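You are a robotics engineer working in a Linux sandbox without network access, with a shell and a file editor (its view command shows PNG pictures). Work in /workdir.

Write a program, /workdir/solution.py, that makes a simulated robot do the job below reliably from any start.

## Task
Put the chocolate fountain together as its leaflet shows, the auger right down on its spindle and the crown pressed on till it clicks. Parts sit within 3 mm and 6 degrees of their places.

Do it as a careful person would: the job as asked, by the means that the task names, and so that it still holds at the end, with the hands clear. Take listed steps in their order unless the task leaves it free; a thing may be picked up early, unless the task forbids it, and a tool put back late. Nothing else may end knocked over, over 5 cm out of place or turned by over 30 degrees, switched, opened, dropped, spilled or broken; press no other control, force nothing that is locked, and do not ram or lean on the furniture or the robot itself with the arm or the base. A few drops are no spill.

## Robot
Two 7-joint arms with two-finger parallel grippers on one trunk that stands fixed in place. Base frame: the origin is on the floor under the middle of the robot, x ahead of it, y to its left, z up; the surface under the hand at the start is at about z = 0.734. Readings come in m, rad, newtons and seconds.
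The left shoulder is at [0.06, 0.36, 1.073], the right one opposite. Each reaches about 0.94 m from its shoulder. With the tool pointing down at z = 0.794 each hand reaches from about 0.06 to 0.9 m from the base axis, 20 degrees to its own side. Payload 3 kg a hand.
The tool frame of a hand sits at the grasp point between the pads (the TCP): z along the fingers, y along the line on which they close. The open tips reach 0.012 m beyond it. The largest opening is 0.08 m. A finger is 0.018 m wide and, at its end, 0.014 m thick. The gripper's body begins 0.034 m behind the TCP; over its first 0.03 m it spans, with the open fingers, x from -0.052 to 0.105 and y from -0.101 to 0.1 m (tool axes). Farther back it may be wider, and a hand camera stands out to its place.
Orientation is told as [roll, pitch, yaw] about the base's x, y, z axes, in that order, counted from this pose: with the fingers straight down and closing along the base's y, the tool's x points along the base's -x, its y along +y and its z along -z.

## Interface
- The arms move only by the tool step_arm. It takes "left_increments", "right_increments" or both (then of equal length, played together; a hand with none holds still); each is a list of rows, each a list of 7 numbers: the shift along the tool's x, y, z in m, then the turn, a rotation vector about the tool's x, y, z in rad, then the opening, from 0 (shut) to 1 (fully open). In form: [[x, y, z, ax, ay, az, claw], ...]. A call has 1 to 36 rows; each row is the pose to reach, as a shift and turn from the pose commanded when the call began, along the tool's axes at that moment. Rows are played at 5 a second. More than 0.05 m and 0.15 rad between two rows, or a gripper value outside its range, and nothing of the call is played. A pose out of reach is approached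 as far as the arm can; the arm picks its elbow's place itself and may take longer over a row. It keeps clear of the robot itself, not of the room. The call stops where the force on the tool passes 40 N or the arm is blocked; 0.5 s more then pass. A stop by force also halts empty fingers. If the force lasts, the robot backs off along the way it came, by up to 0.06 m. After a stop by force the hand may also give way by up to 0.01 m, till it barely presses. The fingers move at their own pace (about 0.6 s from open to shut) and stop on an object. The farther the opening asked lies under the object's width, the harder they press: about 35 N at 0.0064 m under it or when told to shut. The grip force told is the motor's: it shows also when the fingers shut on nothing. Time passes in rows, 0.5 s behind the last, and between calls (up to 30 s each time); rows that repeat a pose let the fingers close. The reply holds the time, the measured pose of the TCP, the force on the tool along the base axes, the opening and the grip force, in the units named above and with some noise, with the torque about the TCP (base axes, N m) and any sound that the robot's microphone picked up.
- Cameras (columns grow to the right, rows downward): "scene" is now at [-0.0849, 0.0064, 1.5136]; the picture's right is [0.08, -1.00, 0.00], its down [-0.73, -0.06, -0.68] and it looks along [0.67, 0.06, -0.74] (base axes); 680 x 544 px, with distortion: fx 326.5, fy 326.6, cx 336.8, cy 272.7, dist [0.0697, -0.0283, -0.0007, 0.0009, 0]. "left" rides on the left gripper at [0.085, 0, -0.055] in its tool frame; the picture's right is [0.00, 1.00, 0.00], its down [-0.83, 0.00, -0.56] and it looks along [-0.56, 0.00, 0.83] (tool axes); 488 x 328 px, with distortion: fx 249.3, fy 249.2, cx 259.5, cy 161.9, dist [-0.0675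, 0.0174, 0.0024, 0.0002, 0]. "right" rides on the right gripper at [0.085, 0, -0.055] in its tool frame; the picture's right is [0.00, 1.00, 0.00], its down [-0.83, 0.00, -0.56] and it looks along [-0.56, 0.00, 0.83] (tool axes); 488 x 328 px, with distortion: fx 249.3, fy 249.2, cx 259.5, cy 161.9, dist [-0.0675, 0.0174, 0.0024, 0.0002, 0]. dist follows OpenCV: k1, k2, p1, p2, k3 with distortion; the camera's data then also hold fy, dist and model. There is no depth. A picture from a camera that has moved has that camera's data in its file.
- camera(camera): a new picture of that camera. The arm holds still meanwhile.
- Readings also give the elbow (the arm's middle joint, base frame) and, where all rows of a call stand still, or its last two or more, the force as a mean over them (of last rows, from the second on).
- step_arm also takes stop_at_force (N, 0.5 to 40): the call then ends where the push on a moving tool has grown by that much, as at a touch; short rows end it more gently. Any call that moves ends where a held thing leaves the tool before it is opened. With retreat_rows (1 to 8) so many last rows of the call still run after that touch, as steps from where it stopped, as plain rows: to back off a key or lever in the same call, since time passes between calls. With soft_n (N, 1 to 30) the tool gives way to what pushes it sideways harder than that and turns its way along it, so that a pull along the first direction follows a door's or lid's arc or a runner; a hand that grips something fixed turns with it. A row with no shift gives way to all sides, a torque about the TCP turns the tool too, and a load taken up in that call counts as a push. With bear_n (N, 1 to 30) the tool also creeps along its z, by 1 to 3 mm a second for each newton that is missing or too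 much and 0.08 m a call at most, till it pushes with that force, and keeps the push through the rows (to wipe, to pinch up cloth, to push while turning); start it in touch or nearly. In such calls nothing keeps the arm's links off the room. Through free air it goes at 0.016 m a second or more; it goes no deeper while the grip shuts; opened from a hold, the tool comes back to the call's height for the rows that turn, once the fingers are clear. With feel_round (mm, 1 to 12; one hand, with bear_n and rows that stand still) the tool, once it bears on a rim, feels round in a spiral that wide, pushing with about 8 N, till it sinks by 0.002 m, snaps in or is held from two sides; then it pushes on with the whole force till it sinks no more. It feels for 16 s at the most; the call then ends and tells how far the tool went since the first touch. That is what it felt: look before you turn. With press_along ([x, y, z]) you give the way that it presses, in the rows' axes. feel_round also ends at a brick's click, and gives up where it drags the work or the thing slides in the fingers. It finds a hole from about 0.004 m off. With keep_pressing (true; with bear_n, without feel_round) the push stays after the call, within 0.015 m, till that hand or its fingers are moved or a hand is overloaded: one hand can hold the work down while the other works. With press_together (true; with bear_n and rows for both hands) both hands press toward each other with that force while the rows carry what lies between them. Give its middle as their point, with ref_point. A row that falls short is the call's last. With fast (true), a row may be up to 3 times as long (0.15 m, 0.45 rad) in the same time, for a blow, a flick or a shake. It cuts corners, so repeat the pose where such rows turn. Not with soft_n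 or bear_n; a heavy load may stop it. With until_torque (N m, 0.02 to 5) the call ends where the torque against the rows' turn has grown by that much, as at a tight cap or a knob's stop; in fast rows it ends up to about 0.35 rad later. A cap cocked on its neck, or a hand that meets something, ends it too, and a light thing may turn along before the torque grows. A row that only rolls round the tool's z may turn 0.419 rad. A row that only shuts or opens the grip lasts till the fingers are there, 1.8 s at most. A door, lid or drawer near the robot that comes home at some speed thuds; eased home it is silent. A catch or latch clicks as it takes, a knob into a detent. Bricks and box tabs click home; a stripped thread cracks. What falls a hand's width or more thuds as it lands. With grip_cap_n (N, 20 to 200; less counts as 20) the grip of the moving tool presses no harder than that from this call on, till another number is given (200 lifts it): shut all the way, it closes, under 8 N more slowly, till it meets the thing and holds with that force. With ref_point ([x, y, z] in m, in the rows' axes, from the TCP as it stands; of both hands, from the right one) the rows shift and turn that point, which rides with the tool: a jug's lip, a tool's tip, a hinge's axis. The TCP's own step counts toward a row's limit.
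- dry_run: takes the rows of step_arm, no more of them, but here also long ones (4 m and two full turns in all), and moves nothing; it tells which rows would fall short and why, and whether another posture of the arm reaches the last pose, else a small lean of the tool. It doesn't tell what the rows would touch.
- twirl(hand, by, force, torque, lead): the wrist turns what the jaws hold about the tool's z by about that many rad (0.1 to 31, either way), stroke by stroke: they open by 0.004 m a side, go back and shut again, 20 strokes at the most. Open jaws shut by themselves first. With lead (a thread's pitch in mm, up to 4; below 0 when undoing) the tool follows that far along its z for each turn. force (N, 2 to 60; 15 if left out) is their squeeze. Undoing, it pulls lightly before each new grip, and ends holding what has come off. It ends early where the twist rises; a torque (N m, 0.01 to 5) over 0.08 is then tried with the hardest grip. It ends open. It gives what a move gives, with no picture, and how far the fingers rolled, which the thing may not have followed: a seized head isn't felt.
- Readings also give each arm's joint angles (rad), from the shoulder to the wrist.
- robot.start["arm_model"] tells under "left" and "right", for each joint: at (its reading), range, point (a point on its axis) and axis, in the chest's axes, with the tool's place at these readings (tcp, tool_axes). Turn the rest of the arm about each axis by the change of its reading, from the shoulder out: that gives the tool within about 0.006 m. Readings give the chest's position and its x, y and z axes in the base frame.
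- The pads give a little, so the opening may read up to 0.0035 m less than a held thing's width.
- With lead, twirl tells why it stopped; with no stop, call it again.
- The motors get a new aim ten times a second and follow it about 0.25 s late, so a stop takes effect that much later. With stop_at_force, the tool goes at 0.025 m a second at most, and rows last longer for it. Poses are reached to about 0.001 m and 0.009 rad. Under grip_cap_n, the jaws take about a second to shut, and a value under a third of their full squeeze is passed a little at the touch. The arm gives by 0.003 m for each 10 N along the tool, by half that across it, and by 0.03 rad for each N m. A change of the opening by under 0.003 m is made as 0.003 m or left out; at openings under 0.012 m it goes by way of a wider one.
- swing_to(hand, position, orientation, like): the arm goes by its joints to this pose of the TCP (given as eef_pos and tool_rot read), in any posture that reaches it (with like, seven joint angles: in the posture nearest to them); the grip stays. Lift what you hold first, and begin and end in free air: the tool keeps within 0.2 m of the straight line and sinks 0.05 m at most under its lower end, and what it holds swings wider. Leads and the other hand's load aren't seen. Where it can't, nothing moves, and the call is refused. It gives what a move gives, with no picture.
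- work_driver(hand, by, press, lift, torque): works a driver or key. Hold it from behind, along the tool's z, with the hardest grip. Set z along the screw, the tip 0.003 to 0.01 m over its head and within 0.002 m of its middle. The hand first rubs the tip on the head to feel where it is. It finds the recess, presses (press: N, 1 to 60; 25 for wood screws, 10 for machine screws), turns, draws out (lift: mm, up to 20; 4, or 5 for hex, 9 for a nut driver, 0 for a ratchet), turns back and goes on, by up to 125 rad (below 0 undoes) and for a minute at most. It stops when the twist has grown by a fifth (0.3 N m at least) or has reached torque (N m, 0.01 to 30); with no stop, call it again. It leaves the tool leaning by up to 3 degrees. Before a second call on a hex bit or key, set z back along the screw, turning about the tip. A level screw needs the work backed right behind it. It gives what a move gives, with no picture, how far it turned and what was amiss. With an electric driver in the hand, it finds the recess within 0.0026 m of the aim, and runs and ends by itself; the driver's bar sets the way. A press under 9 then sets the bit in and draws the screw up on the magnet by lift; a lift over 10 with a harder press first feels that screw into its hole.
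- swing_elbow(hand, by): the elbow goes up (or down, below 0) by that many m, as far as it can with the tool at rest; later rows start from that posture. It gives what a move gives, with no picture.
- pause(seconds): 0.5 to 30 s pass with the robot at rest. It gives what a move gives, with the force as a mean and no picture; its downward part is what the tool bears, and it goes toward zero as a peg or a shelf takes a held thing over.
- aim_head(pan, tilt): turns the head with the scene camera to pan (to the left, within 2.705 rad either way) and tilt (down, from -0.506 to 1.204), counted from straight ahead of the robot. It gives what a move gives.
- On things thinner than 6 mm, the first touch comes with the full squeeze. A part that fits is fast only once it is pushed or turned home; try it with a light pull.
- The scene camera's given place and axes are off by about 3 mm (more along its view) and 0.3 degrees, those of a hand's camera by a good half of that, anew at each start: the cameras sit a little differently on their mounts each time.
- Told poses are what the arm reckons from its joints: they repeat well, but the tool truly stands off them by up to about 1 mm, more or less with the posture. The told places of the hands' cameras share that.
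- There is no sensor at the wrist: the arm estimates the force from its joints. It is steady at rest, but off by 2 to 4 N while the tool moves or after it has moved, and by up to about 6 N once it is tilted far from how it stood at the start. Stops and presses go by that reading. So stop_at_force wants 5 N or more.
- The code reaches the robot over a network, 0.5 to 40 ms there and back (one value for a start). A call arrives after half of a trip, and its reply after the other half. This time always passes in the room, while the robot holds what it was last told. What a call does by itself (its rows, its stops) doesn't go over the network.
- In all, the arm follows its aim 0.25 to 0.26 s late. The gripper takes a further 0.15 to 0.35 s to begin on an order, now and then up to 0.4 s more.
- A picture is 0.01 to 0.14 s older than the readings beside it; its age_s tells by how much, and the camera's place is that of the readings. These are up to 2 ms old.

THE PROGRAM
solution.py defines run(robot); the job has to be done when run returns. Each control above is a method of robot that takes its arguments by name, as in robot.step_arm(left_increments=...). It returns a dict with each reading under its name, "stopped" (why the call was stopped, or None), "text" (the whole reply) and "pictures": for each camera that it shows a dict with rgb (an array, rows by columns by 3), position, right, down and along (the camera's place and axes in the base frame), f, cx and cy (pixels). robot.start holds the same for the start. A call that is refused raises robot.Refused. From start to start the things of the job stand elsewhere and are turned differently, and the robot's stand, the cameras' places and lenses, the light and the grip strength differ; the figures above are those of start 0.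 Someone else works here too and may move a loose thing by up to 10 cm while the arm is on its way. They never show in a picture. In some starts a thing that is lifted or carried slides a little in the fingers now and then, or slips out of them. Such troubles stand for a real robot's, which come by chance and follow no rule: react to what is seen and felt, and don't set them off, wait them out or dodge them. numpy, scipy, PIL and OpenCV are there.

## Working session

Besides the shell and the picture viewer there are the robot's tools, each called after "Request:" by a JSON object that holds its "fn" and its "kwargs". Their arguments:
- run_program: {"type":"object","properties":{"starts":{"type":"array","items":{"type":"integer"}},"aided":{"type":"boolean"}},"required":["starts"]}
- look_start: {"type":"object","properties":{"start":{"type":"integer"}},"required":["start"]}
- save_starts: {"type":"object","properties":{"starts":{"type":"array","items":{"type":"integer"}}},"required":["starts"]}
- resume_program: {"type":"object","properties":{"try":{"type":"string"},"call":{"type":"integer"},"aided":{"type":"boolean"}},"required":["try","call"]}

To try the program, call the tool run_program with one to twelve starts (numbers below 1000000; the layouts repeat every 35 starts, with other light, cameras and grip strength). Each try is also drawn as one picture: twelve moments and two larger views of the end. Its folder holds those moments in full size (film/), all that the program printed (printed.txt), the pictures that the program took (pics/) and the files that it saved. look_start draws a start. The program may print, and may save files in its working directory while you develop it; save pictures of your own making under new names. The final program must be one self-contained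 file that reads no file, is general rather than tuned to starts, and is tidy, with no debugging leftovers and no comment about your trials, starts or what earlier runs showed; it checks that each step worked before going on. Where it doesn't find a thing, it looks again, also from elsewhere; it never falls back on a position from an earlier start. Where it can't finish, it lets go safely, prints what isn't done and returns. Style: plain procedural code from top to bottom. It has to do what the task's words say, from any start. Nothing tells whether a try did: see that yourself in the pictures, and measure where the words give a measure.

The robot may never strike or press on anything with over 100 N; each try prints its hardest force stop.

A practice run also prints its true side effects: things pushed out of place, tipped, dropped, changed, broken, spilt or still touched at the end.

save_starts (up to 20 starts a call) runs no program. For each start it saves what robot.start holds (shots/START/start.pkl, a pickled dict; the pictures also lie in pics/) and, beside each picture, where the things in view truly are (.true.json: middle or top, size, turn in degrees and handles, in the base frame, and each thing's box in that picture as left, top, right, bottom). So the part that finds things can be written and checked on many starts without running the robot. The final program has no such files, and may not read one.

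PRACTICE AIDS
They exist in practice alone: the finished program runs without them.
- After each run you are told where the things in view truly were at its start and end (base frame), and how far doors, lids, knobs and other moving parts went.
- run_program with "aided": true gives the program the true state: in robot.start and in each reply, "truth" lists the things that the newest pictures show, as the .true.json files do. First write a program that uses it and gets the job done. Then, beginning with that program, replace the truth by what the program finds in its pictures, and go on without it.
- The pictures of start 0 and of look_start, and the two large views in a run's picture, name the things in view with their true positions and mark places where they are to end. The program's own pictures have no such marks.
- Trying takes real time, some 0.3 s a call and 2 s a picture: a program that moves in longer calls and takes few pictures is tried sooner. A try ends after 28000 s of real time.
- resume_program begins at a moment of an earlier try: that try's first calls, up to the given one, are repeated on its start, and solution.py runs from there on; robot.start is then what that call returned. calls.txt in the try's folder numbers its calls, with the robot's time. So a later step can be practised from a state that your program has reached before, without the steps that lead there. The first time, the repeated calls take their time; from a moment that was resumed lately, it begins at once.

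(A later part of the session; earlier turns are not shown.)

Request:
{"fn": "run_program", "kwargs": {"starts": [142,143,144,145,146,147,148,149,150,151,152,153]}}

```text
start 142: the program ran to its end; ended at 234 s after 148 calls; force stops 0; side effects: none; picture: runs/054_start142/film.png
truly, at the start (base frame, m): fountain base middle [0.661, 0.083, 0.775], turned 60.0 degrees; fountain column middle [0.744, 0.315, 0.796], turned 98.0 degrees; fountain auger middle [0.46, -0.008, 0.819], turned -115.0 degrees; large fountain tier middle [0.894, 0.186, 0.745], turned -44.0 degrees; small fountain tier middle [0.543, -0.15, 0.743], turned 22.0 degrees; fountain crown middle [0.385, -0.074, 0.737], turned 178.0 degrees; fountain leaflet middle [0.839, -0.172, 0.858], turned -124.0 degrees; auger stand middle [0.46, -0.008, 0.748], turned -115.0 degrees
truly, at the end (base frame, m): fountain base middle [0.661, 0.083, 0.775], turned 60.0 degrees; fountain column middle [0.661, 0.082, 0.862], turned 83.0 degrees; fountain auger middle [0.661, 0.083, 0.877], turned -116.0 degrees; large fountain tier middle [0.661, 0.083, 0.844], turned -119.0 degrees; small fountain tier middle [0.66, 0.083, 0.891], turned -38.0 degrees; fountain crown middle [0.661, 0.082, 0.931], turned -151.0 degrees
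The fountain is put together.

start 143: the program ran to its end; ended at 271 s after 170 calls; force stops 0; side effects: none; picture: runs/054_start143/film.png
truly, at the start (base frame, m): fountain base middle [0.721, 0.205, 0.78], turned -138.0 degrees; fountain column middle [0.903, 0.126, 0.801], turned 17.0 degrees; fountain auger middle [0.561, 0.041, 0.824], turned -145.0 degrees; large fountain tier middle [0.872, 0.33, 0.75], turned 72.0 degrees; small fountain tier middle [0.671, -0.062, 0.749], turned 110.0 degrees; fountain crown middle [0.46, 0.019, 0.742], turned 41.0 degrees; auger stand middle [0.561, 0.041, 0.754], turned -145.0 degrees
truly, at the end (base frame, m): fountain base middle [0.721, 0.205, 0.78], turned -138.0 degrees; fountain column middle [0.721, 0.205, 0.867], turned 6.0 degrees; fountain auger middle [0.721, 0.205, 0.882], turned -130.0 degrees; large fountain tier middle [0.721, 0.205, 0.849], turned 12.0 degrees; small fountain tier middle [0.721, 0.205, 0.897], turned 136.0 degrees; fountain crown middle [0.721, 0.205, 0.936], turned 75.0 degrees
The fountain is put together.

start 144: the program ran to its end; ended at 227 s after 144 calls; force stops 0; side effects: none; picture: runs/054_start144/film.png
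truly, at the start (base frame, m): fountain base middle [0.756, 0.153, 0.771], turned -129.0 degrees; fountain column middle [0.787, 0.386, 0.792], turned 69.0 degrees; fountain auger middle [0.579, 0.176, 0.815], turned -132.0 degrees; large fountain tier middle [0.902, 0.328, 0.741], turned 121.0 degrees; small fountain tier middle [0.655, -0.061, 0.739], turned 115.0 degrees; fountain crown middle [0.509, 0.051, 0.733], turned -68.0 degrees; auger stand middle [0.579, 0.176, 0.745], turned -132.0 degrees
truly, at the end (base frame, m): fountain base middle [0.756, 0.153, 0.771], turned -129.0 degrees; fountain column middle [0.757, 0.153, 0.858], turned 55.0 degrees; fountain auger middle [0.757, 0.153, 0.873], turned -132.0 degrees; large fountain tier middle [0.757, 0.153, 0.84], turned 76.0 degrees; small fountain tier middle [0.757, 0.153, 0.887], turned 130.0 degrees; fountain crown middle [0.757, 0.153, 0.927], turned -54.0 degrees
The fountain is put together.

start 145: the program ran to its end; ended at 274 s after 180 calls; force stops 0; side effects: none; picture: runs/054_start145/film.png
truly, at the start (base frame, m): fountain base middle [0.705, 0.084, 0.775], turned 63.0 degrees; fountain column middle [0.588, 0.203, 0.796], turned -147.0 degrees; fountain auger middle [0.479, 0.126, 0.819], turned -131.0 degrees; large fountain tier middle [0.911, 0.332, 0.745], turned -19.0 degrees; small fountain tier middle [0.622, -0.075, 0.744], turned 67.0 degrees; fountain crown middle [0.496, -0.037, 0.737], turned -178.0 degrees; auger stand middle [0.479, 0.126, 0.749], turned -131.0 degrees
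truly, at the end (base frame, m): fountain base middle [0.705, 0.084, 0.775], turned 63.0 degrees; fountain column middle [0.705, 0.084, 0.862], turned -150.0 degrees; fountain auger middle [0.705, 0.084, 0.877], turned -131.0 degrees; large fountain tier middle [0.705, 0.084, 0.845], turned -73.0 degrees; small fountain tier middle [0.705, 0.084, 0.891], turned 85.0 degrees; fountain crown middle [0.705, 0.084, 0.931], turned -163.0 degrees
The fountain is put together.

start 146: the program ran to its end; ended at 188 s after 113 calls; force stops 0; side effects: none; picture: runs/054_start146/film.png
truly, at the start (base frame, m): fountain base middle [0.72, 0.035, 0.775], turned 147.0 degrees; fountain column middle [0.752, 0.314, 0.796], turned -17.0 degrees; fountain auger middle [0.555, 0.096, 0.819], turned -133.0 degrees; large fountain tier middle [0.9, 0.138, 0.745], turned 133.0 degrees; small fountain tier middle [0.523, -0.053, 0.744], turned 126.0 degrees; fountain crown middle [0.611, -0.104, 0.737], turned -140.0 degrees; auger stand middle [0.555, 0.096, 0.749], turned -133.0 degrees
truly, at the end (base frame, m): fountain base middle [0.72, 0.035, 0.775], turned 147.0 degrees; fountain column middle [0.72, 0.035, 0.862], turned -33.0 degrees; fountain auger middle [0.72, 0.035, 0.877], turned -167.0 degrees; large fountain tier middle [0.895, 0.133, 0.745], turned 137.0 degrees; small fountain tier middle [0.523, -0.053, 0.744], turned 126.0 degrees; fountain crown middle [0.611, -0.104, 0.737], turned -140.0 degrees
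Not done: these parts are not on the fountain: large tier, small tier, crown

start 147: the program ran to its end; ended at 219 s after 142 calls; force stops 0; side effects: none; picture: runs/054_start147/film.png
truly, at the start (base frame, m): fountain base middle [0.732, 0.112, 0.784], turned -130.0 degrees; fountain column middle [0.582, 0.196, 0.805], turned -114.0 degrees; fountain auger middle [0.527, 0.006, 0.828], turned -158.0 degrees; large fountain tier middle [0.872, 0.324, 0.754], turned 36.0 degrees; small fountain tier middle [0.689, -0.066, 0.752], turned 63.0 degrees; fountain crown middle [0.642, -0.194, 0.746], turned -97.0 degrees; auger stand middle [0.527, 0.006, 0.758], turned -158.0 degrees
truly, at the end (base frame, m): fountain base middle [0.732, 0.112, 0.784], turned -130.0 degrees; fountain column middle [0.732, 0.112, 0.871], turned -114.0 degrees; fountain auger middle [0.732, 0.112, 0.886], turned -144.0 degrees; large fountain tier middle [0.731, 0.112, 0.853], turned -24.0 degrees; small fountain tier middle [0.732, 0.112, 0.9], turned 93.0 degrees; fountain crown middle [0.732, 0.112, 0.94], turned -67.0 degrees
The fountain is put together.

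start 148: the program ran to its end; ended at 268 s after 168 calls; force stops 0; side effects: none; picture: runs/054_start148/film.png
truly, at the start (base frame, m): fountain base middle [0.651, -0.008, 0.787], turned -132.0 degrees; fountain column middle [0.387, 0.053, 0.808], turned -56.0 degrees; fountain auger middle [0.432, -0.039, 0.831], turned -150.0 degrees; large fountain tier middle [0.767, 0.187, 0.757], turned 56.0 degrees; small fountain tier middle [0.516, -0.173, 0.756], turned 3.0 degrees; fountain crown middle [0.382, -0.125, 0.749], turned 163.0 degrees; fountain leaflet middle [0.798, -0.176, 0.871], turned -135.0 degrees; auger stand middle [0.432, -0.039, 0.761], turned -150.0 degrees
truly, at the end (base frame, m): fountain base middle [0.651, -0.008, 0.787], turned -132.0 degrees; fountain column middle [0.651, -0.008, 0.874], turned -71.0 degrees; fountain auger middle [0.651, -0.008, 0.889], turned -135.0 degrees; large fountain tier middle [0.651, -0.008, 0.857], turned 27.0 degrees; small fountain tier middle [0.651, -0.008, 0.903], turned 16.0 degrees; fountain crown middle [0.651, -0.008, 0.943], turned -167.0 degrees
The fountain is put together.

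start 149: the program ran to its end; ended at 238 s after 149 calls; force stops 0; side effects: none; picture: runs/054_start149/film.png
truly, at the start (base frame, m): fountain base middle [0.738, 0.092, 0.775], turned 99.0 degrees; fountain column middle [0.567, 0.291, 0.796], turned 177.0 degrees; fountain auger middle [0.57, -0.001, 0.819], turned -56.0 degrees; large fountain tier middle [0.725, 0.332, 0.745], turned -154.0 degrees; small fountain tier middle [0.794, -0.101, 0.743], turned -67.0 degrees; fountain crown middle [0.684, -0.13, 0.737], turned -109.0 degrees; auger stand middle [0.57, -0.001, 0.748], turned -56.0 degrees
truly, at the end (base frame, m): fountain base middle [0.738, 0.092, 0.775], turned 99.0 degrees; fountain column middle [0.738, 0.091, 0.862], turned 162.0 degrees; fountain auger middle [0.738, 0.091, 0.877], turned -75.0 degrees; large fountain tier middle [0.738, 0.091, 0.844], turned -158.0 degrees; small fountain tier middle [0.738, 0.091, 0.891], turned -68.0 degrees; fountain crown middle [0.738, 0.091, 0.931], turned -93.0 degrees
The fountain is put together.

start 150: the program ran to its end; ended at 234 s after 151 calls; force stops 0; side effects: none; picture: runs/054_start150/film.png
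truly, at the start (base frame, m): fountain base middle [0.736, 0.077, 0.779], turned -106.0 degrees; fountain column middle [0.614, 0.269, 0.8], turned 61.0 degrees; fountain auger middle [0.554, 0.071, 0.823], turned -94.0 degrees; large fountain tier middle [0.795, 0.394, 0.749], turned -110.0 degrees; small fountain tier middle [0.778, -0.121, 0.747], turned -176.0 degrees; fountain crown middle [0.542, -0.067, 0.741], turned 103.0 degrees; auger stand middle [0.554, 0.071, 0.753], turned -94.0 degrees
truly, at the end (base frame, m): fountain base middle [0.736, 0.077, 0.779], turned -106.0 degrees; fountain column middle [0.736, 0.077, 0.866], turned 45.0 degrees; fountain auger middle [0.736, 0.077, 0.881], turned -114.0 degrees; large fountain tier middle [0.735, 0.076, 0.848], turned -136.0 degrees; small fountain tier middle [0.736, 0.077, 0.895], turned -163.0 degrees; fountain crown middle [0.736, 0.077, 0.935], turned 109.0 degrees
The fountain is put together.

start 151: the program ran to its end; ended at 267 s after 171 calls; force stops 0; side effects: none; picture: runs/054_start151/film.png
truly, at the start (base frame, m): fountain base middle [0.509, 0.097, 0.776], turned -104.0 degrees; fountain column middle [0.673, 0.138, 0.797], turned -154.0 degrees; fountain auger middle [0.486, -0.044, 0.82], turned -99.0 degrees; large fountain tier middle [0.657, 0.394, 0.746], turned -85.0 degrees; small fountain tier middle [0.641, -0.105, 0.744], turned -87.0 degrees; fountain crown middle [0.455, -0.127, 0.738], turned 180.0 degrees; auger stand middle [0.486, -0.044, 0.75], turned -99.0 degrees
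truly, at the end (base frame, m): fountain base middle [0.509, 0.097, 0.776], turned -104.0 degrees; fountain column middle [0.509, 0.096, 0.863], turned -168.0 degrees; fountain auger middle [0.509, 0.097, 0.878], turned -117.0 degrees; large fountain tier middle [0.509, 0.096, 0.845], turned -116.0 degrees; small fountain tier middle [0.509, 0.096, 0.892], turned -56.0 degrees; fountain crown middle [0.509, 0.096, 0.932], turned -165.0 degrees
The fountain is put together.

start 152: the program ran to its end; ended at 246 s after 152 calls; force stops 0; side effects: none; picture: runs/054_start152/film.png
truly, at the start (base frame, m): fountain base middle [0.746, 0.112, 0.771], turned -63.0 degrees; fountain column middle [0.586, 0.054, 0.792], turned 45.0 degrees; fountain auger middle [0.675, -0.079, 0.815], turned -88.0 degrees; large fountain tier middle [0.562, 0.231, 0.741], turned 43.0 degrees; small fountain tier middle [0.828, -0.042, 0.739], turned 37.0 degrees; fountain crown middle [0.761, -0.146, 0.733], turned 169.0 degrees; auger stand middle [0.675, -0.079, 0.744], turned -88.0 degrees
truly, at the end (base frame, m): fountain base middle [0.746, 0.112, 0.771], turned -63.0 degrees; fountain column middle [0.747, 0.111, 0.858], turned 60.0 degrees; fountain auger middle [0.746, 0.112, 0.873], turned -74.0 degrees; large fountain tier middle [0.746, 0.111, 0.84], turned 43.0 degrees; small fountain tier middle [0.747, 0.111, 0.887], turned 52.0 degrees; fountain crown middle [0.747, 0.111, 0.927], turned -175.0 degrees
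The fountain is put together.

start 153: the program ran to its end; ended at 270 s after 169 calls; force stops 0; side effects: none; picture: runs/054_start153/film.png
truly, at the start (base frame, m): fountain base middle [0.648, 0.039, 0.786], turned -15.0 degrees; fountain column middle [0.548, 0.187, 0.807], turned 126.0 degrees; fountain auger middle [0.436, -0.02, 0.83], turned -123.0 degrees; large fountain tier middle [0.821, 0.234, 0.756], turned -109.0 degrees; small fountain tier middle [0.499, -0.187, 0.754], turned -130.0 degrees; fountain crown middle [0.352, -0.085, 0.748], turned 122.0 degrees; fountain leaflet middle [0.814, -0.226, 0.87], turned -120.0 degrees; auger stand middle [0.436, -0.02, 0.76], turned -123.0 degrees
truly, at the end (base frame, m): fountain base middle [0.648, 0.039, 0.786], turned -15.0 degrees; fountain column middle [0.648, 0.04, 0.873], turned 112.0 degrees; fountain auger middle [0.648, 0.039, 0.888], turned -144.0 degrees; large fountain tier middle [0.648, 0.039, 0.855], turned -153.0 degrees; small fountain tier middle [0.648, 0.04, 0.902], turned -175.0 degrees; fountain crown middle [0.648, 0.04, 0.942], turned 152.0 degrees
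The fountain is put together.
```

```bash
cd /workdir && ls runs | tail -15 && cmp solution.py /tmp/solution_v6.py && echo same && cat runs/054_start146/printed.txt && cut -c1-170 runs/054_start146/calls.txt | tail -60
```

```text
053_start4
053_start5
053_start7
054_start142
054_start143
054_start144
054_start145
054_start146
054_start147
054_start148
054_start149
054_start150
054_start151
054_start152
054_start153
same
Not done: these parts are not on the fountain: large tier, small tier, crown
54 83.4 s step_arm
55 84.3 s step_arm
56 85.8 s step_arm
57 91.3 s step_arm
58 93.0 s step_arm
59 95.1 s step_arm
60 97.2 s step_arm
61 98.3 s step_arm
62 99.8 s step_arm
63 101.0 s step_arm
64 101.0 s camera
65 103.3 s step_arm
66 105.8 s swing_to
67 108.3 s step_arm
68 108.3 s camera
69 109.8 s step_arm
70 112.9 s step_arm
71 112.9 s camera
72 113.9 s step_arm
73 114.6 s step_arm
74 116.2 s step_arm
75 118.0 s step_arm
76 119.2 s step_arm
77 120.8 s step_arm
78 121.7 s step_arm
79 123.8 s step_arm
80 126.2 s swing_to
81 128.6 s swing_to
82 128.6 s camera
83 131.0 s swing_to
84 133.3 s swing_to
85 133.3 s camera
86 136.5 s swing_to
87 136.6 s camera
88 141.8 s swing_to
89 143.8 s swing_to
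90 145.8 s swing_to
91 147.8 s swing_to
92 147.8 s camera
93 150.2 s swing_to
94 152.2 s swing_to
95 154.3 s swing_to
96 154.3 s camera
97 156.8 s swing_to
98 158.4 s swing_to
99 158.4 s camera
100 163.8 s swing_to
101 166.0 s swing_to
102 168.2 s swing_to
103 170.4 s swing_to
104 170.4 s camera
105 172.7 s swing_to
106 174.8 s swing_to
107 176.9 s swing_to
108 176.9 s camera
109 179.2 s swing_to
110 180.9 s swing_to
111 180.9 s camera
112 185.9 s swing_to
113 188.1 s swing_to
```

```bash
cd /workdir && wc -l src/*.py && cat src/e_task.py
```

```text
  207 src/a_head.py
  565 src/b_move.py
  342 src/c_see.py
  186 src/d_look.py
  396 src/e_task.py
 1696 total


# ---------------------------------------------------------------- handling a part

def holds(w, hand):
    return abs(w["reading"][hand + "_finger_gap"] - w["held gap"]) < 4.5 * MM


def held_pose(w, hand):
    position, frame = tool_pose(w, hand)
    return position + frame @ w["held"][0], frame @ w["held"][1]


def held_height(w, hand):
    """The height of the held part's foot over the table, in mm."""
    return (held_pose(w, hand)[0][2] - w["table"]) / MM


def jaw_axes(w, hand):
    """Rows: the level directions across and along the line on which the jaws close, and up."""
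    along = unit(tool_pose(w, hand)[1][:, 1] * [1, 1, 0])
    return np.array([np.cross(along, UP), along, UP])


def correct_table(w, name):
    """Takes the table's height from a part that stands on it and was seen from close by."""
    change = w["things"][name][0][2] - w["table"]
    if name != "auger" and is_upright(w["things"][name]) and abs(change) < 5 * MM:
        w["table"] += change
        for other, pose in w["things"].items():
            w["things"][other] = (pose[0] + change * UP * (other != name), pose[1])


def come_over(robot, w, plan, place, frame):
    """Brings the plan's hand high over a place, in the plan's posture."""
    hand, high = plan["hand"], at_height(place, w["table"] + TRAVEL_HEIGHT)
    return make_room_for(robot, w, hand) and swing(robot, w, hand, high, frame, plan["joints"])


def reach_for(robot, w, name, plan):
    """Brings the open fingers round the part, checking on the way that it is still there.

    A standing auger keeps the height that it was found at: its flight shows no level rims.
    """
    hand, half, things = plan["hand"], half_height(name), w["things"]
    place, frame = grip_pose(w, things[name], *plan["hold"])
    free = come_over(robot, w, plan, place, frame) and move_to(robot, w, hand, place + 0.06 * UP)
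    views, lying = [], abs(things[name][1][2]) < 0.95
    tilt, loose = [4 * lying] * 3, np.array([1, 1, lying or name != "auger"])
    for shift, enough in ((7, 7, 5), SEEN_CLOSE), (3, SEEN_AGAIN if lying else SEEN_CLOSE):
        if free:
            views.append(look(robot, w, hand))
            pose, match = fit(views[-1:], name, things[name], things, loose * shift, tilt, half)
            if lying and len(views) == 1:
                pose, match = best_of([(pose, match), fit_fallen(views, name, pose, things, 0.5)])
            if match < enough:
                w["not there"] += [(name, place)] if lying else []
                return False
            things[name] = fit(views, name, pose, things, loose * 2, tilt, half)[0]
            place, frame = grip_pose(w, things[name], *plan["hold"])
            above = at_height(place, tool_pose(w, hand)[0][2])
            w["opening"][hand] = w["open gap"] / FULL_GAP
            move_to(robot, w, hand, above, frame if lying else None)
            free = feel_along(robot, w, hand, place - tool_pose(w, hand)[0], 5 * MM, 8)
    if not free:
        w["failed postures"].append(plan["joints"])
    return free


def draw_from_under_bowl(robot, w, hand, name):
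    """Draws the held part outward if it lies on the table under the bowl's rim."""
    foot, axis = held_pose(w, hand)
    skin = foot + surface_points(name, axis) - w["things"]["base"][0]
    nearest = min(skin * [1, 1, 0], key=np.linalg.norm)
    missing = BOWL_RADIUS + 6 * MM - np.linalg.norm(nearest)
    if missing > 0 and skin[:, 2].min() < 0.03:
        feel_along(robot, w, hand, missing * unit(nearest) + 3 * MM * UP, 4 * MM, 10)


def take(robot, w, name, plan):
    """Grips the part as planned and notes how it sits in the hand. True if it is held."""
    hand, (grip, _, lean) = plan["hand"], plan["hold"]
    w["open gap"] = open_gap(grip)
    if not reach_for(robot, w, name, plan):
        return False
    correct_table(w, name)
    (position, frame), (foot, axis) = tool_pose(w, hand), w["things"][name]
    w["held"] = as_gripped(grip, (foot - position) @ frame, axis @ frame)
    w["held at"], w["held gap"] = grip_height(grip, lean), grip[1] * MM
    set_gap(robot, w, hand, 0)
    if holds(w, hand):
        draw_from_under_bowl(robot, w, hand, name)
    return holds(w, hand)


def unhook(robot, w, hand):
    """Levels the jaws and draws them back, so that a rim that hangs behind a pad slides off."""
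    here, now = tool_pose(w, hand)
    frames = tool_frame(*yaws_and_leans((-45, 35)))
    frame = frames[np.linalg.norm(frames - now, axis=(1, 2)).argmin()]
    if move_to(robot, w, hand, here, frame):
        feel_along(robot, w, hand, -0.05 * unit(frame[:, 2] * [1, 1, 0]), 4 * MM, 10)


def let_go(robot, w, hand, name):
    """Opens the fingers and draws them up from the part."""
    if w["opening"][hand] == 0:
        by_its_rim = holds(w, hand) and w["reading"][hand + "_finger_gap"] < 4 * MM
        w["things"][name] = held_pose(w, hand)
        set_gap(robot, w, hand, w["open gap"])
        if by_its_rim:
            unhook(robot, w, hand)
    move_to(robot, w, hand, tool_pose(w, hand)[0] + 0.05 * UP, step=0.015)
    set_gap(robot, w, hand, FULL_GAP)


def look_at_held(robot, w, hand, name):
    """Measures how the part sits in the fingers, where it may have slid. Gives the view."""
    view = look(robot, w, hand)
    before, pivot, axes = held_pose(w, hand), w["held at"], jaw_axes(w, hand)
    pose, best = fit([view], name, before, w["things"], (1.5, 1, 0), (0.5, 1, 0), pivot, axes)
    for shift, tilt, enough in (((6, 1, 16), 8, 1), ((12, 1, 30), 35, SEEN_CLOSE)):
        if best < enough:
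            slid, match = fit([view], name, before, w["things"], shift, (0.5, tilt, 0), pivot,
                              axes, 640)
            if match > best + 0.04:
                pose, best = slid, match
    position, frame = view["tool"]
    w["held"] = ((pose[0] - position) @ frame, pose[1] @ frame)
    w["things"][name] = pose
    return view


def sits_well(w, hand):
    """Whether the part is held about upright and about where it was gripped."""
    slid = w["held"][0] + w["held at"] * w["held"][1] - PAD * UP
    upright = held_pose(w, hand)[1][2] > np.cos(np.radians(12))
    return holds(w, hand) and upright and np.linalg.norm(slid) < 17 * MM


def hold_at(robot, w, hand, foot):
    """Moves the held part's foot to a place nearby, and rights the part if it leans."""
    frame, axis = tool_pose(w, hand)[1], held_pose(w, hand)[1]
    if axis[2] < np.cos(np.radians(1.5)):
        frame = righting(axis) @ frame
    return move_to(robot, w, hand, foot - frame @ w["held"][0], frame, 0.01)


def lift_to(robot, w, hand, height):
    """Raises the held part straight up till its foot is at least this high (mm)."""
    here, missing = tool_pose(w, hand)[0], (height - held_height(w, hand)) * MM
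    return missing < 2 * MM or move_to(robot, w, hand, here + missing * UP, step=0.016)


def lower_to(robot, w, hand, height, step):
    """Lowers the held part till its foot is at this height (mm). False if it met something."""
    drop = (held_height(w, hand) - height) * MM
    return drop < 0.5 * MM or feel_along(robot, w, hand, -drop * UP, step * MM)


def set_down(robot, w, hand, name, place, frame):
    """Sets the held part down at a place; a tall part is righted when it is nearly there."""
    def resting():
        skin = frame @ w["held"][0] + surface_points(name, frame @ w["held"][1])
        height = max(place[2] - skin[:, 2].min(), lowest_reach(w, frame))
        return at_height(place - PAD * frame[:, 2], height)

    hover = 0.045 if name == "auger" else 0.012
    if not carry(robot, w, hand, name, resting() + (hover + 0.015) * UP, frame):
        place = at_height(place, w["table"])
    elif name in TALL and held_pose(w, hand)[1][2] > 0.7:
        for _ in range(2):
            if holds(w, hand):
                look_at_held(robot, w, hand, name)
                hold_at(robot, w, hand, place + hover * UP)
    for short, step in ((6 * MM, 5 * MM), (-2 * MM, 2 * MM)):
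        here, frame = tool_pose(w, hand)
        drop = max(here[2] - resting()[2] - short, MM)
        if not (holds(w, hand) and feel_along(robot, w, hand, -drop * UP, step)):
            return


def set_aside(robot, w, name):
    """Moves a part that has fallen over or is hard to get at. False if no hand can take it."""
    plan = plan_standing_up(w, name)
    if plan is None and name in TALL and abs(w["things"][name][1][2]) < 0.9:
        plan = plan_laying_free(w, name)
    if plan:
        if take(robot, w, name, plan):
            set_down(robot, w, plan["hand"], name, plan["place"], plan["put"])
        let_go(robot, w, plan["hand"], name)
    return plan is not None


def shift_free(robot, w, name):
    """Drags, pushes or draws a part a little way over the table. False if there is no way to."""
    drag = plan_drag(w, name)
    plan = drag or plan_shift(w, name)
    if plan and come_over(robot, w, plan, plan["ends"][0], plan["frame"]):
        hand, (start, end) = plan["hand"], plan["ends"]
        set_gap(robot, w, hand, plan["gap"])
        down = (move_to(robot, w, hand, start + 0.05 * UP)
                and feel_along(robot, w, hand, -0.05 * UP, 4 * MM, 8))
        if down and drag:
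            if not feel_along(robot, w, hand, -18 * MM * UP, 1 * MM, 5):
                play(robot, w, hand, np.linspace(0, end - start, 31)[1:], bear_n=5)
        elif down:
            if feel_along(robot, w, hand, end - start, 3 * MM, 10):
                set_gap(robot, w, hand, 0)
            move_to(robot, w, hand, start, step=0.01)
            set_gap(robot, w, hand, plan["gap"])
        rise(robot, w, hand)
        set_gap(robot, w, hand, FULL_GAP)
    return plan is not None


def clear_the_way(robot, w, name):
    """Sets aside a later part that stands close to this one. False if there is none."""
    foot, axis = w["things"][name]
    skin = foot + surface_points(name, axis)
    for other in ORDER[ORDER.index(name) + 1:]:
        if other in w["things"] and distance_to(other, w["things"][other], skin).min() < 0.04:
            if set_aside(robot, w, other):
                locate(robot, w, other)
                return True
    return False


def bring_within_reach(robot, w, name):
    """Sets a part aside early if the tower would later bar the way to it."""
    for _ in range(ATTEMPTS // 2):
        if name not in w["things"] or plan_fitting(when_due(w, name), name):
            return
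        if not (set_aside(robot, w, name) and locate(robot, w, name)):
            return


# ---------------------------------------------------------------- putting a part on

def see_tower(w, view, name):
    """Measures what the held part goes on to in the same view. False if it isn't there.

    A tier leaves only the column's neck in sight; the crown hides that, but not the small tier.
    """
    things, target = w["things"], goes_on(name)
    mark = "small tier" if name == "crown" else target
    others = {other: pose for other, pose in things.items() if other != mark}
    shape = "column's neck" if name in TIERS else mark
    pose, match = fit([view], shape, things[mark], others, (4, 4, 0))
    if match > SEEN_FAINTLY:
        things[target] = (at_height(pose[0], things[target][0][2]), UP)
    return match > SEEN_FAINTLY


def line_up(robot, w, hand, name, nudge):
    """Holds the part upright and just over its place, by sight. True if it is there."""
    look_at_held(robot, w, hand, name)
    hover = FITS[name]["hover"]
    place = at_height(w["things"][goes_on(name)][0], w["table"] + hover * MM)
    if not (sits_well(w, hand) and lift_to(robot, w, hand, hover)
            and hold_at(robot, w, hand, place)):
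        return False
    w["things"][name] = held_pose(w, hand)
    view = look(robot, w, hand) if name == "auger" else look_at_held(robot, w, hand, name)
    if not see_tower(w, view, name):
        return False
    shift = (w["things"][goes_on(name)][0] - held_pose(w, hand)[0]) * [1, 1, 0]
    shift += np.multiply(nudge, MM) @ jaw_axes(w, hand)[:2]
    return move_to(robot, w, hand, tool_pose(w, hand)[0] + shift) and holds(w, hand)


def slide_on(robot, w, hand, name):
    """Lowers the part, slowly where it meets a rim and its seat. True if it got past the rim."""
    entry, seat = FITS[name]["entry"], FITS[name]["seat"]
    last_stretch = seat + (13 if name == "auger" else 5)
    for height, step in ((entry + 4, 5), (entry - 5, 2), (last_stretch, 5), (seat - 2, 2)):
        if not lower_to(robot, w, hand, height, step):
            break
    if name == "column" and holds(w, hand):
        look_at_held(robot, w, hand, name)
    return holds(w, hand) and held_height(w, hand) < last_stretch + 1


def turn_till_it_drops(robot, w, hand):
    """Turns the auger by a sixth of a turn and back, bearing lightly, till it is on its spindle."""
    position, frame = tool_pose(w, hand)
    frames = turn(np.outer(np.arange(-4, 5) * 0.3, UP)) @ frame
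    awkward = solve_arm(w, hand, position + PAD * (frame - frames)[:, :, 2], frames,
                        np.tile(w["reading"][hand + "_joint angles"], (9, 1)))[1]
    first = np.argmin([awkward[k:k + 5].sum() + 0.01 * abs(k - 2) for k in range(5)])
    for way in [-1] * (4 - first) + [1] * 4 + [-1] * 4:
        if held_height(w, hand) < FITS["auger"]["seat"] + 2 or not holds(w, hand):
            break
        spins = np.outer(np.arange(1, 9) / 8 * 0.3 * way, UP)
        play(robot, w, hand, 0 * spins, spins, bear_n=4, ref_point=[0, 0, PAD],
             press_along=(-UP @ tool_pose(w, hand)[1]).tolist())


def put_on(robot, w, name, plan):
    """Brings the held part to its seat; where that fails, back to where it was taken."""
    hand, frame, over = plan["hand"], plan["put"], FITS[name]["over"]
    origin = w["things"][name][0], tool_pose(w, hand)[1]
    inward = shoulder(w, hand) - w["things"]["base"][0]
    beside = np.copysign(0.035, inward @ frame[:, 1]) * frame[:, 1] * (name == "auger")
    lifted = name not in TALL or lift_to(robot, w, hand, FIRST_LIFTS[name])
    for nudge in NUDGES:
        place = w["things"]["base"][0] + over * MM * UP + beside - frame @ w["held"][0]
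        if not (lifted and carry(robot, w, hand, name, place, frame)
                and line_up(robot, w, hand, name, nudge)):
            break
        if slide_on(robot, w, hand, name):
            if name == "auger":
                turn_till_it_drops(robot, w, hand)
            return True
        lifted = holds(w, hand) and lift_to(robot, w, hand, over)
        frame = tool_pose(w, hand)[1]
    if holds(w, hand):
        w["failed postures"].append(np.array(w["reading"][hand + "_joint angles"]))
        set_down(robot, w, hand, name, *origin)
    return False


def is_on(w, name):
    foot = w["things"][name][0]
    return on_tower(w, foot) and abs(foot[2] - seat_of(w, name)[2]) < 4 * MM


def seen_on(robot, w, hand, name):
    """Whether the hand that has just let go sees the part down on its seat."""
    view = look(robot, w, hand)
    w["things"][name], match = fit_on_tower(w, [view], name)
    return match > SEEN_SURELY and is_on(w, name)


def assemble(robot, w, name):
    """Gets a part on to the fountain, finding it anew whenever something goes amiss."""
    w["failed postures"], stuck = [], 0
    if name not in w["things"] and not locate(robot, w, name):
        return False
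    for _ in range(ATTEMPTS):
        plan = plan_fitting(w, name)
        if plan:
            placed = take(robot, w, name, plan) and put_on(robot, w, name, plan)
            let_go(robot, w, plan["hand"], name)
            if placed and seen_on(robot, w, plan["hand"], name):
                return True
        elif not (set_aside(robot, w, name) or shift_free(robot, w, name)
                  or clear_the_way(robot, w, name)):
            stuck += 1
        if stuck == 3 or not locate(robot, w, name):
            return False
        if is_on(w, name):
            return True
    return False


def press_crown(robot, w):
    """Presses on the crown's rim with both fingertips. True once it has clicked."""
    plan = plan_fitting(w, "crown")
    if "snap" in w["heard"] or plan is None:
        return "snap" in w["heard"]
    hand, frame = plan["hand"], grip_pose(w, w["things"]["crown"], *plan["hold"])[1]
    place = w["things"]["crown"][0] + 27 * MM * UP - 12 * MM * frame[:, 2]
    if come_over(robot, w, plan, place, frame):
        set_gap(robot, w, hand, 44 * MM)
        for force in (28, 38):
            if "snap" not in w["heard"] and move_to(robot, w, hand, place, step=0.015):
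                feel_along(robot, w, hand, -24 * MM * UP, 1 * MM, force)
        let_go(robot, w, hand, "crown")
    return "snap" in w["heard"]


def run(robot):
    start = robot.start
    w = {"reading": start, "heard": "", "opening": dict.fromkeys(HANDS, 1.0),
         "arms": start["arm_model"], "chest": np.array(start["chest position"]),
         "pad views": {hand: [] for hand in HANDS}, "mount": dict.fromkeys(HANDS, np.zeros(3)),
         "table": TABLE_GUESS, "things": {}, "leaflet": None, "failed postures": [], "done": [],
         "not there": [], "held": None, "held at": 0.0, "held gap": np.inf, "open gap": FULL_GAP}
    if survey(robot, w):
        for name in ORDER[1:]:
            bring_within_reach(robot, w, name)
        for name in ORDER:
            if not assemble(robot, w, name):
                break
            w["done"].append(name)
    missing = [name for name in ORDER if name not in w["done"]]
    clicked = not missing and press_crown(robot, w)
    for hand in HANDS:
        park(robot, w, hand)
    if missing:
        print("Not done: these parts are not on the fountain:", ", ".join(missing))
    elif not clicked:
        print("Not done: the crown has not clicked home.")
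    else:
        print("The fountain is put together.")
```

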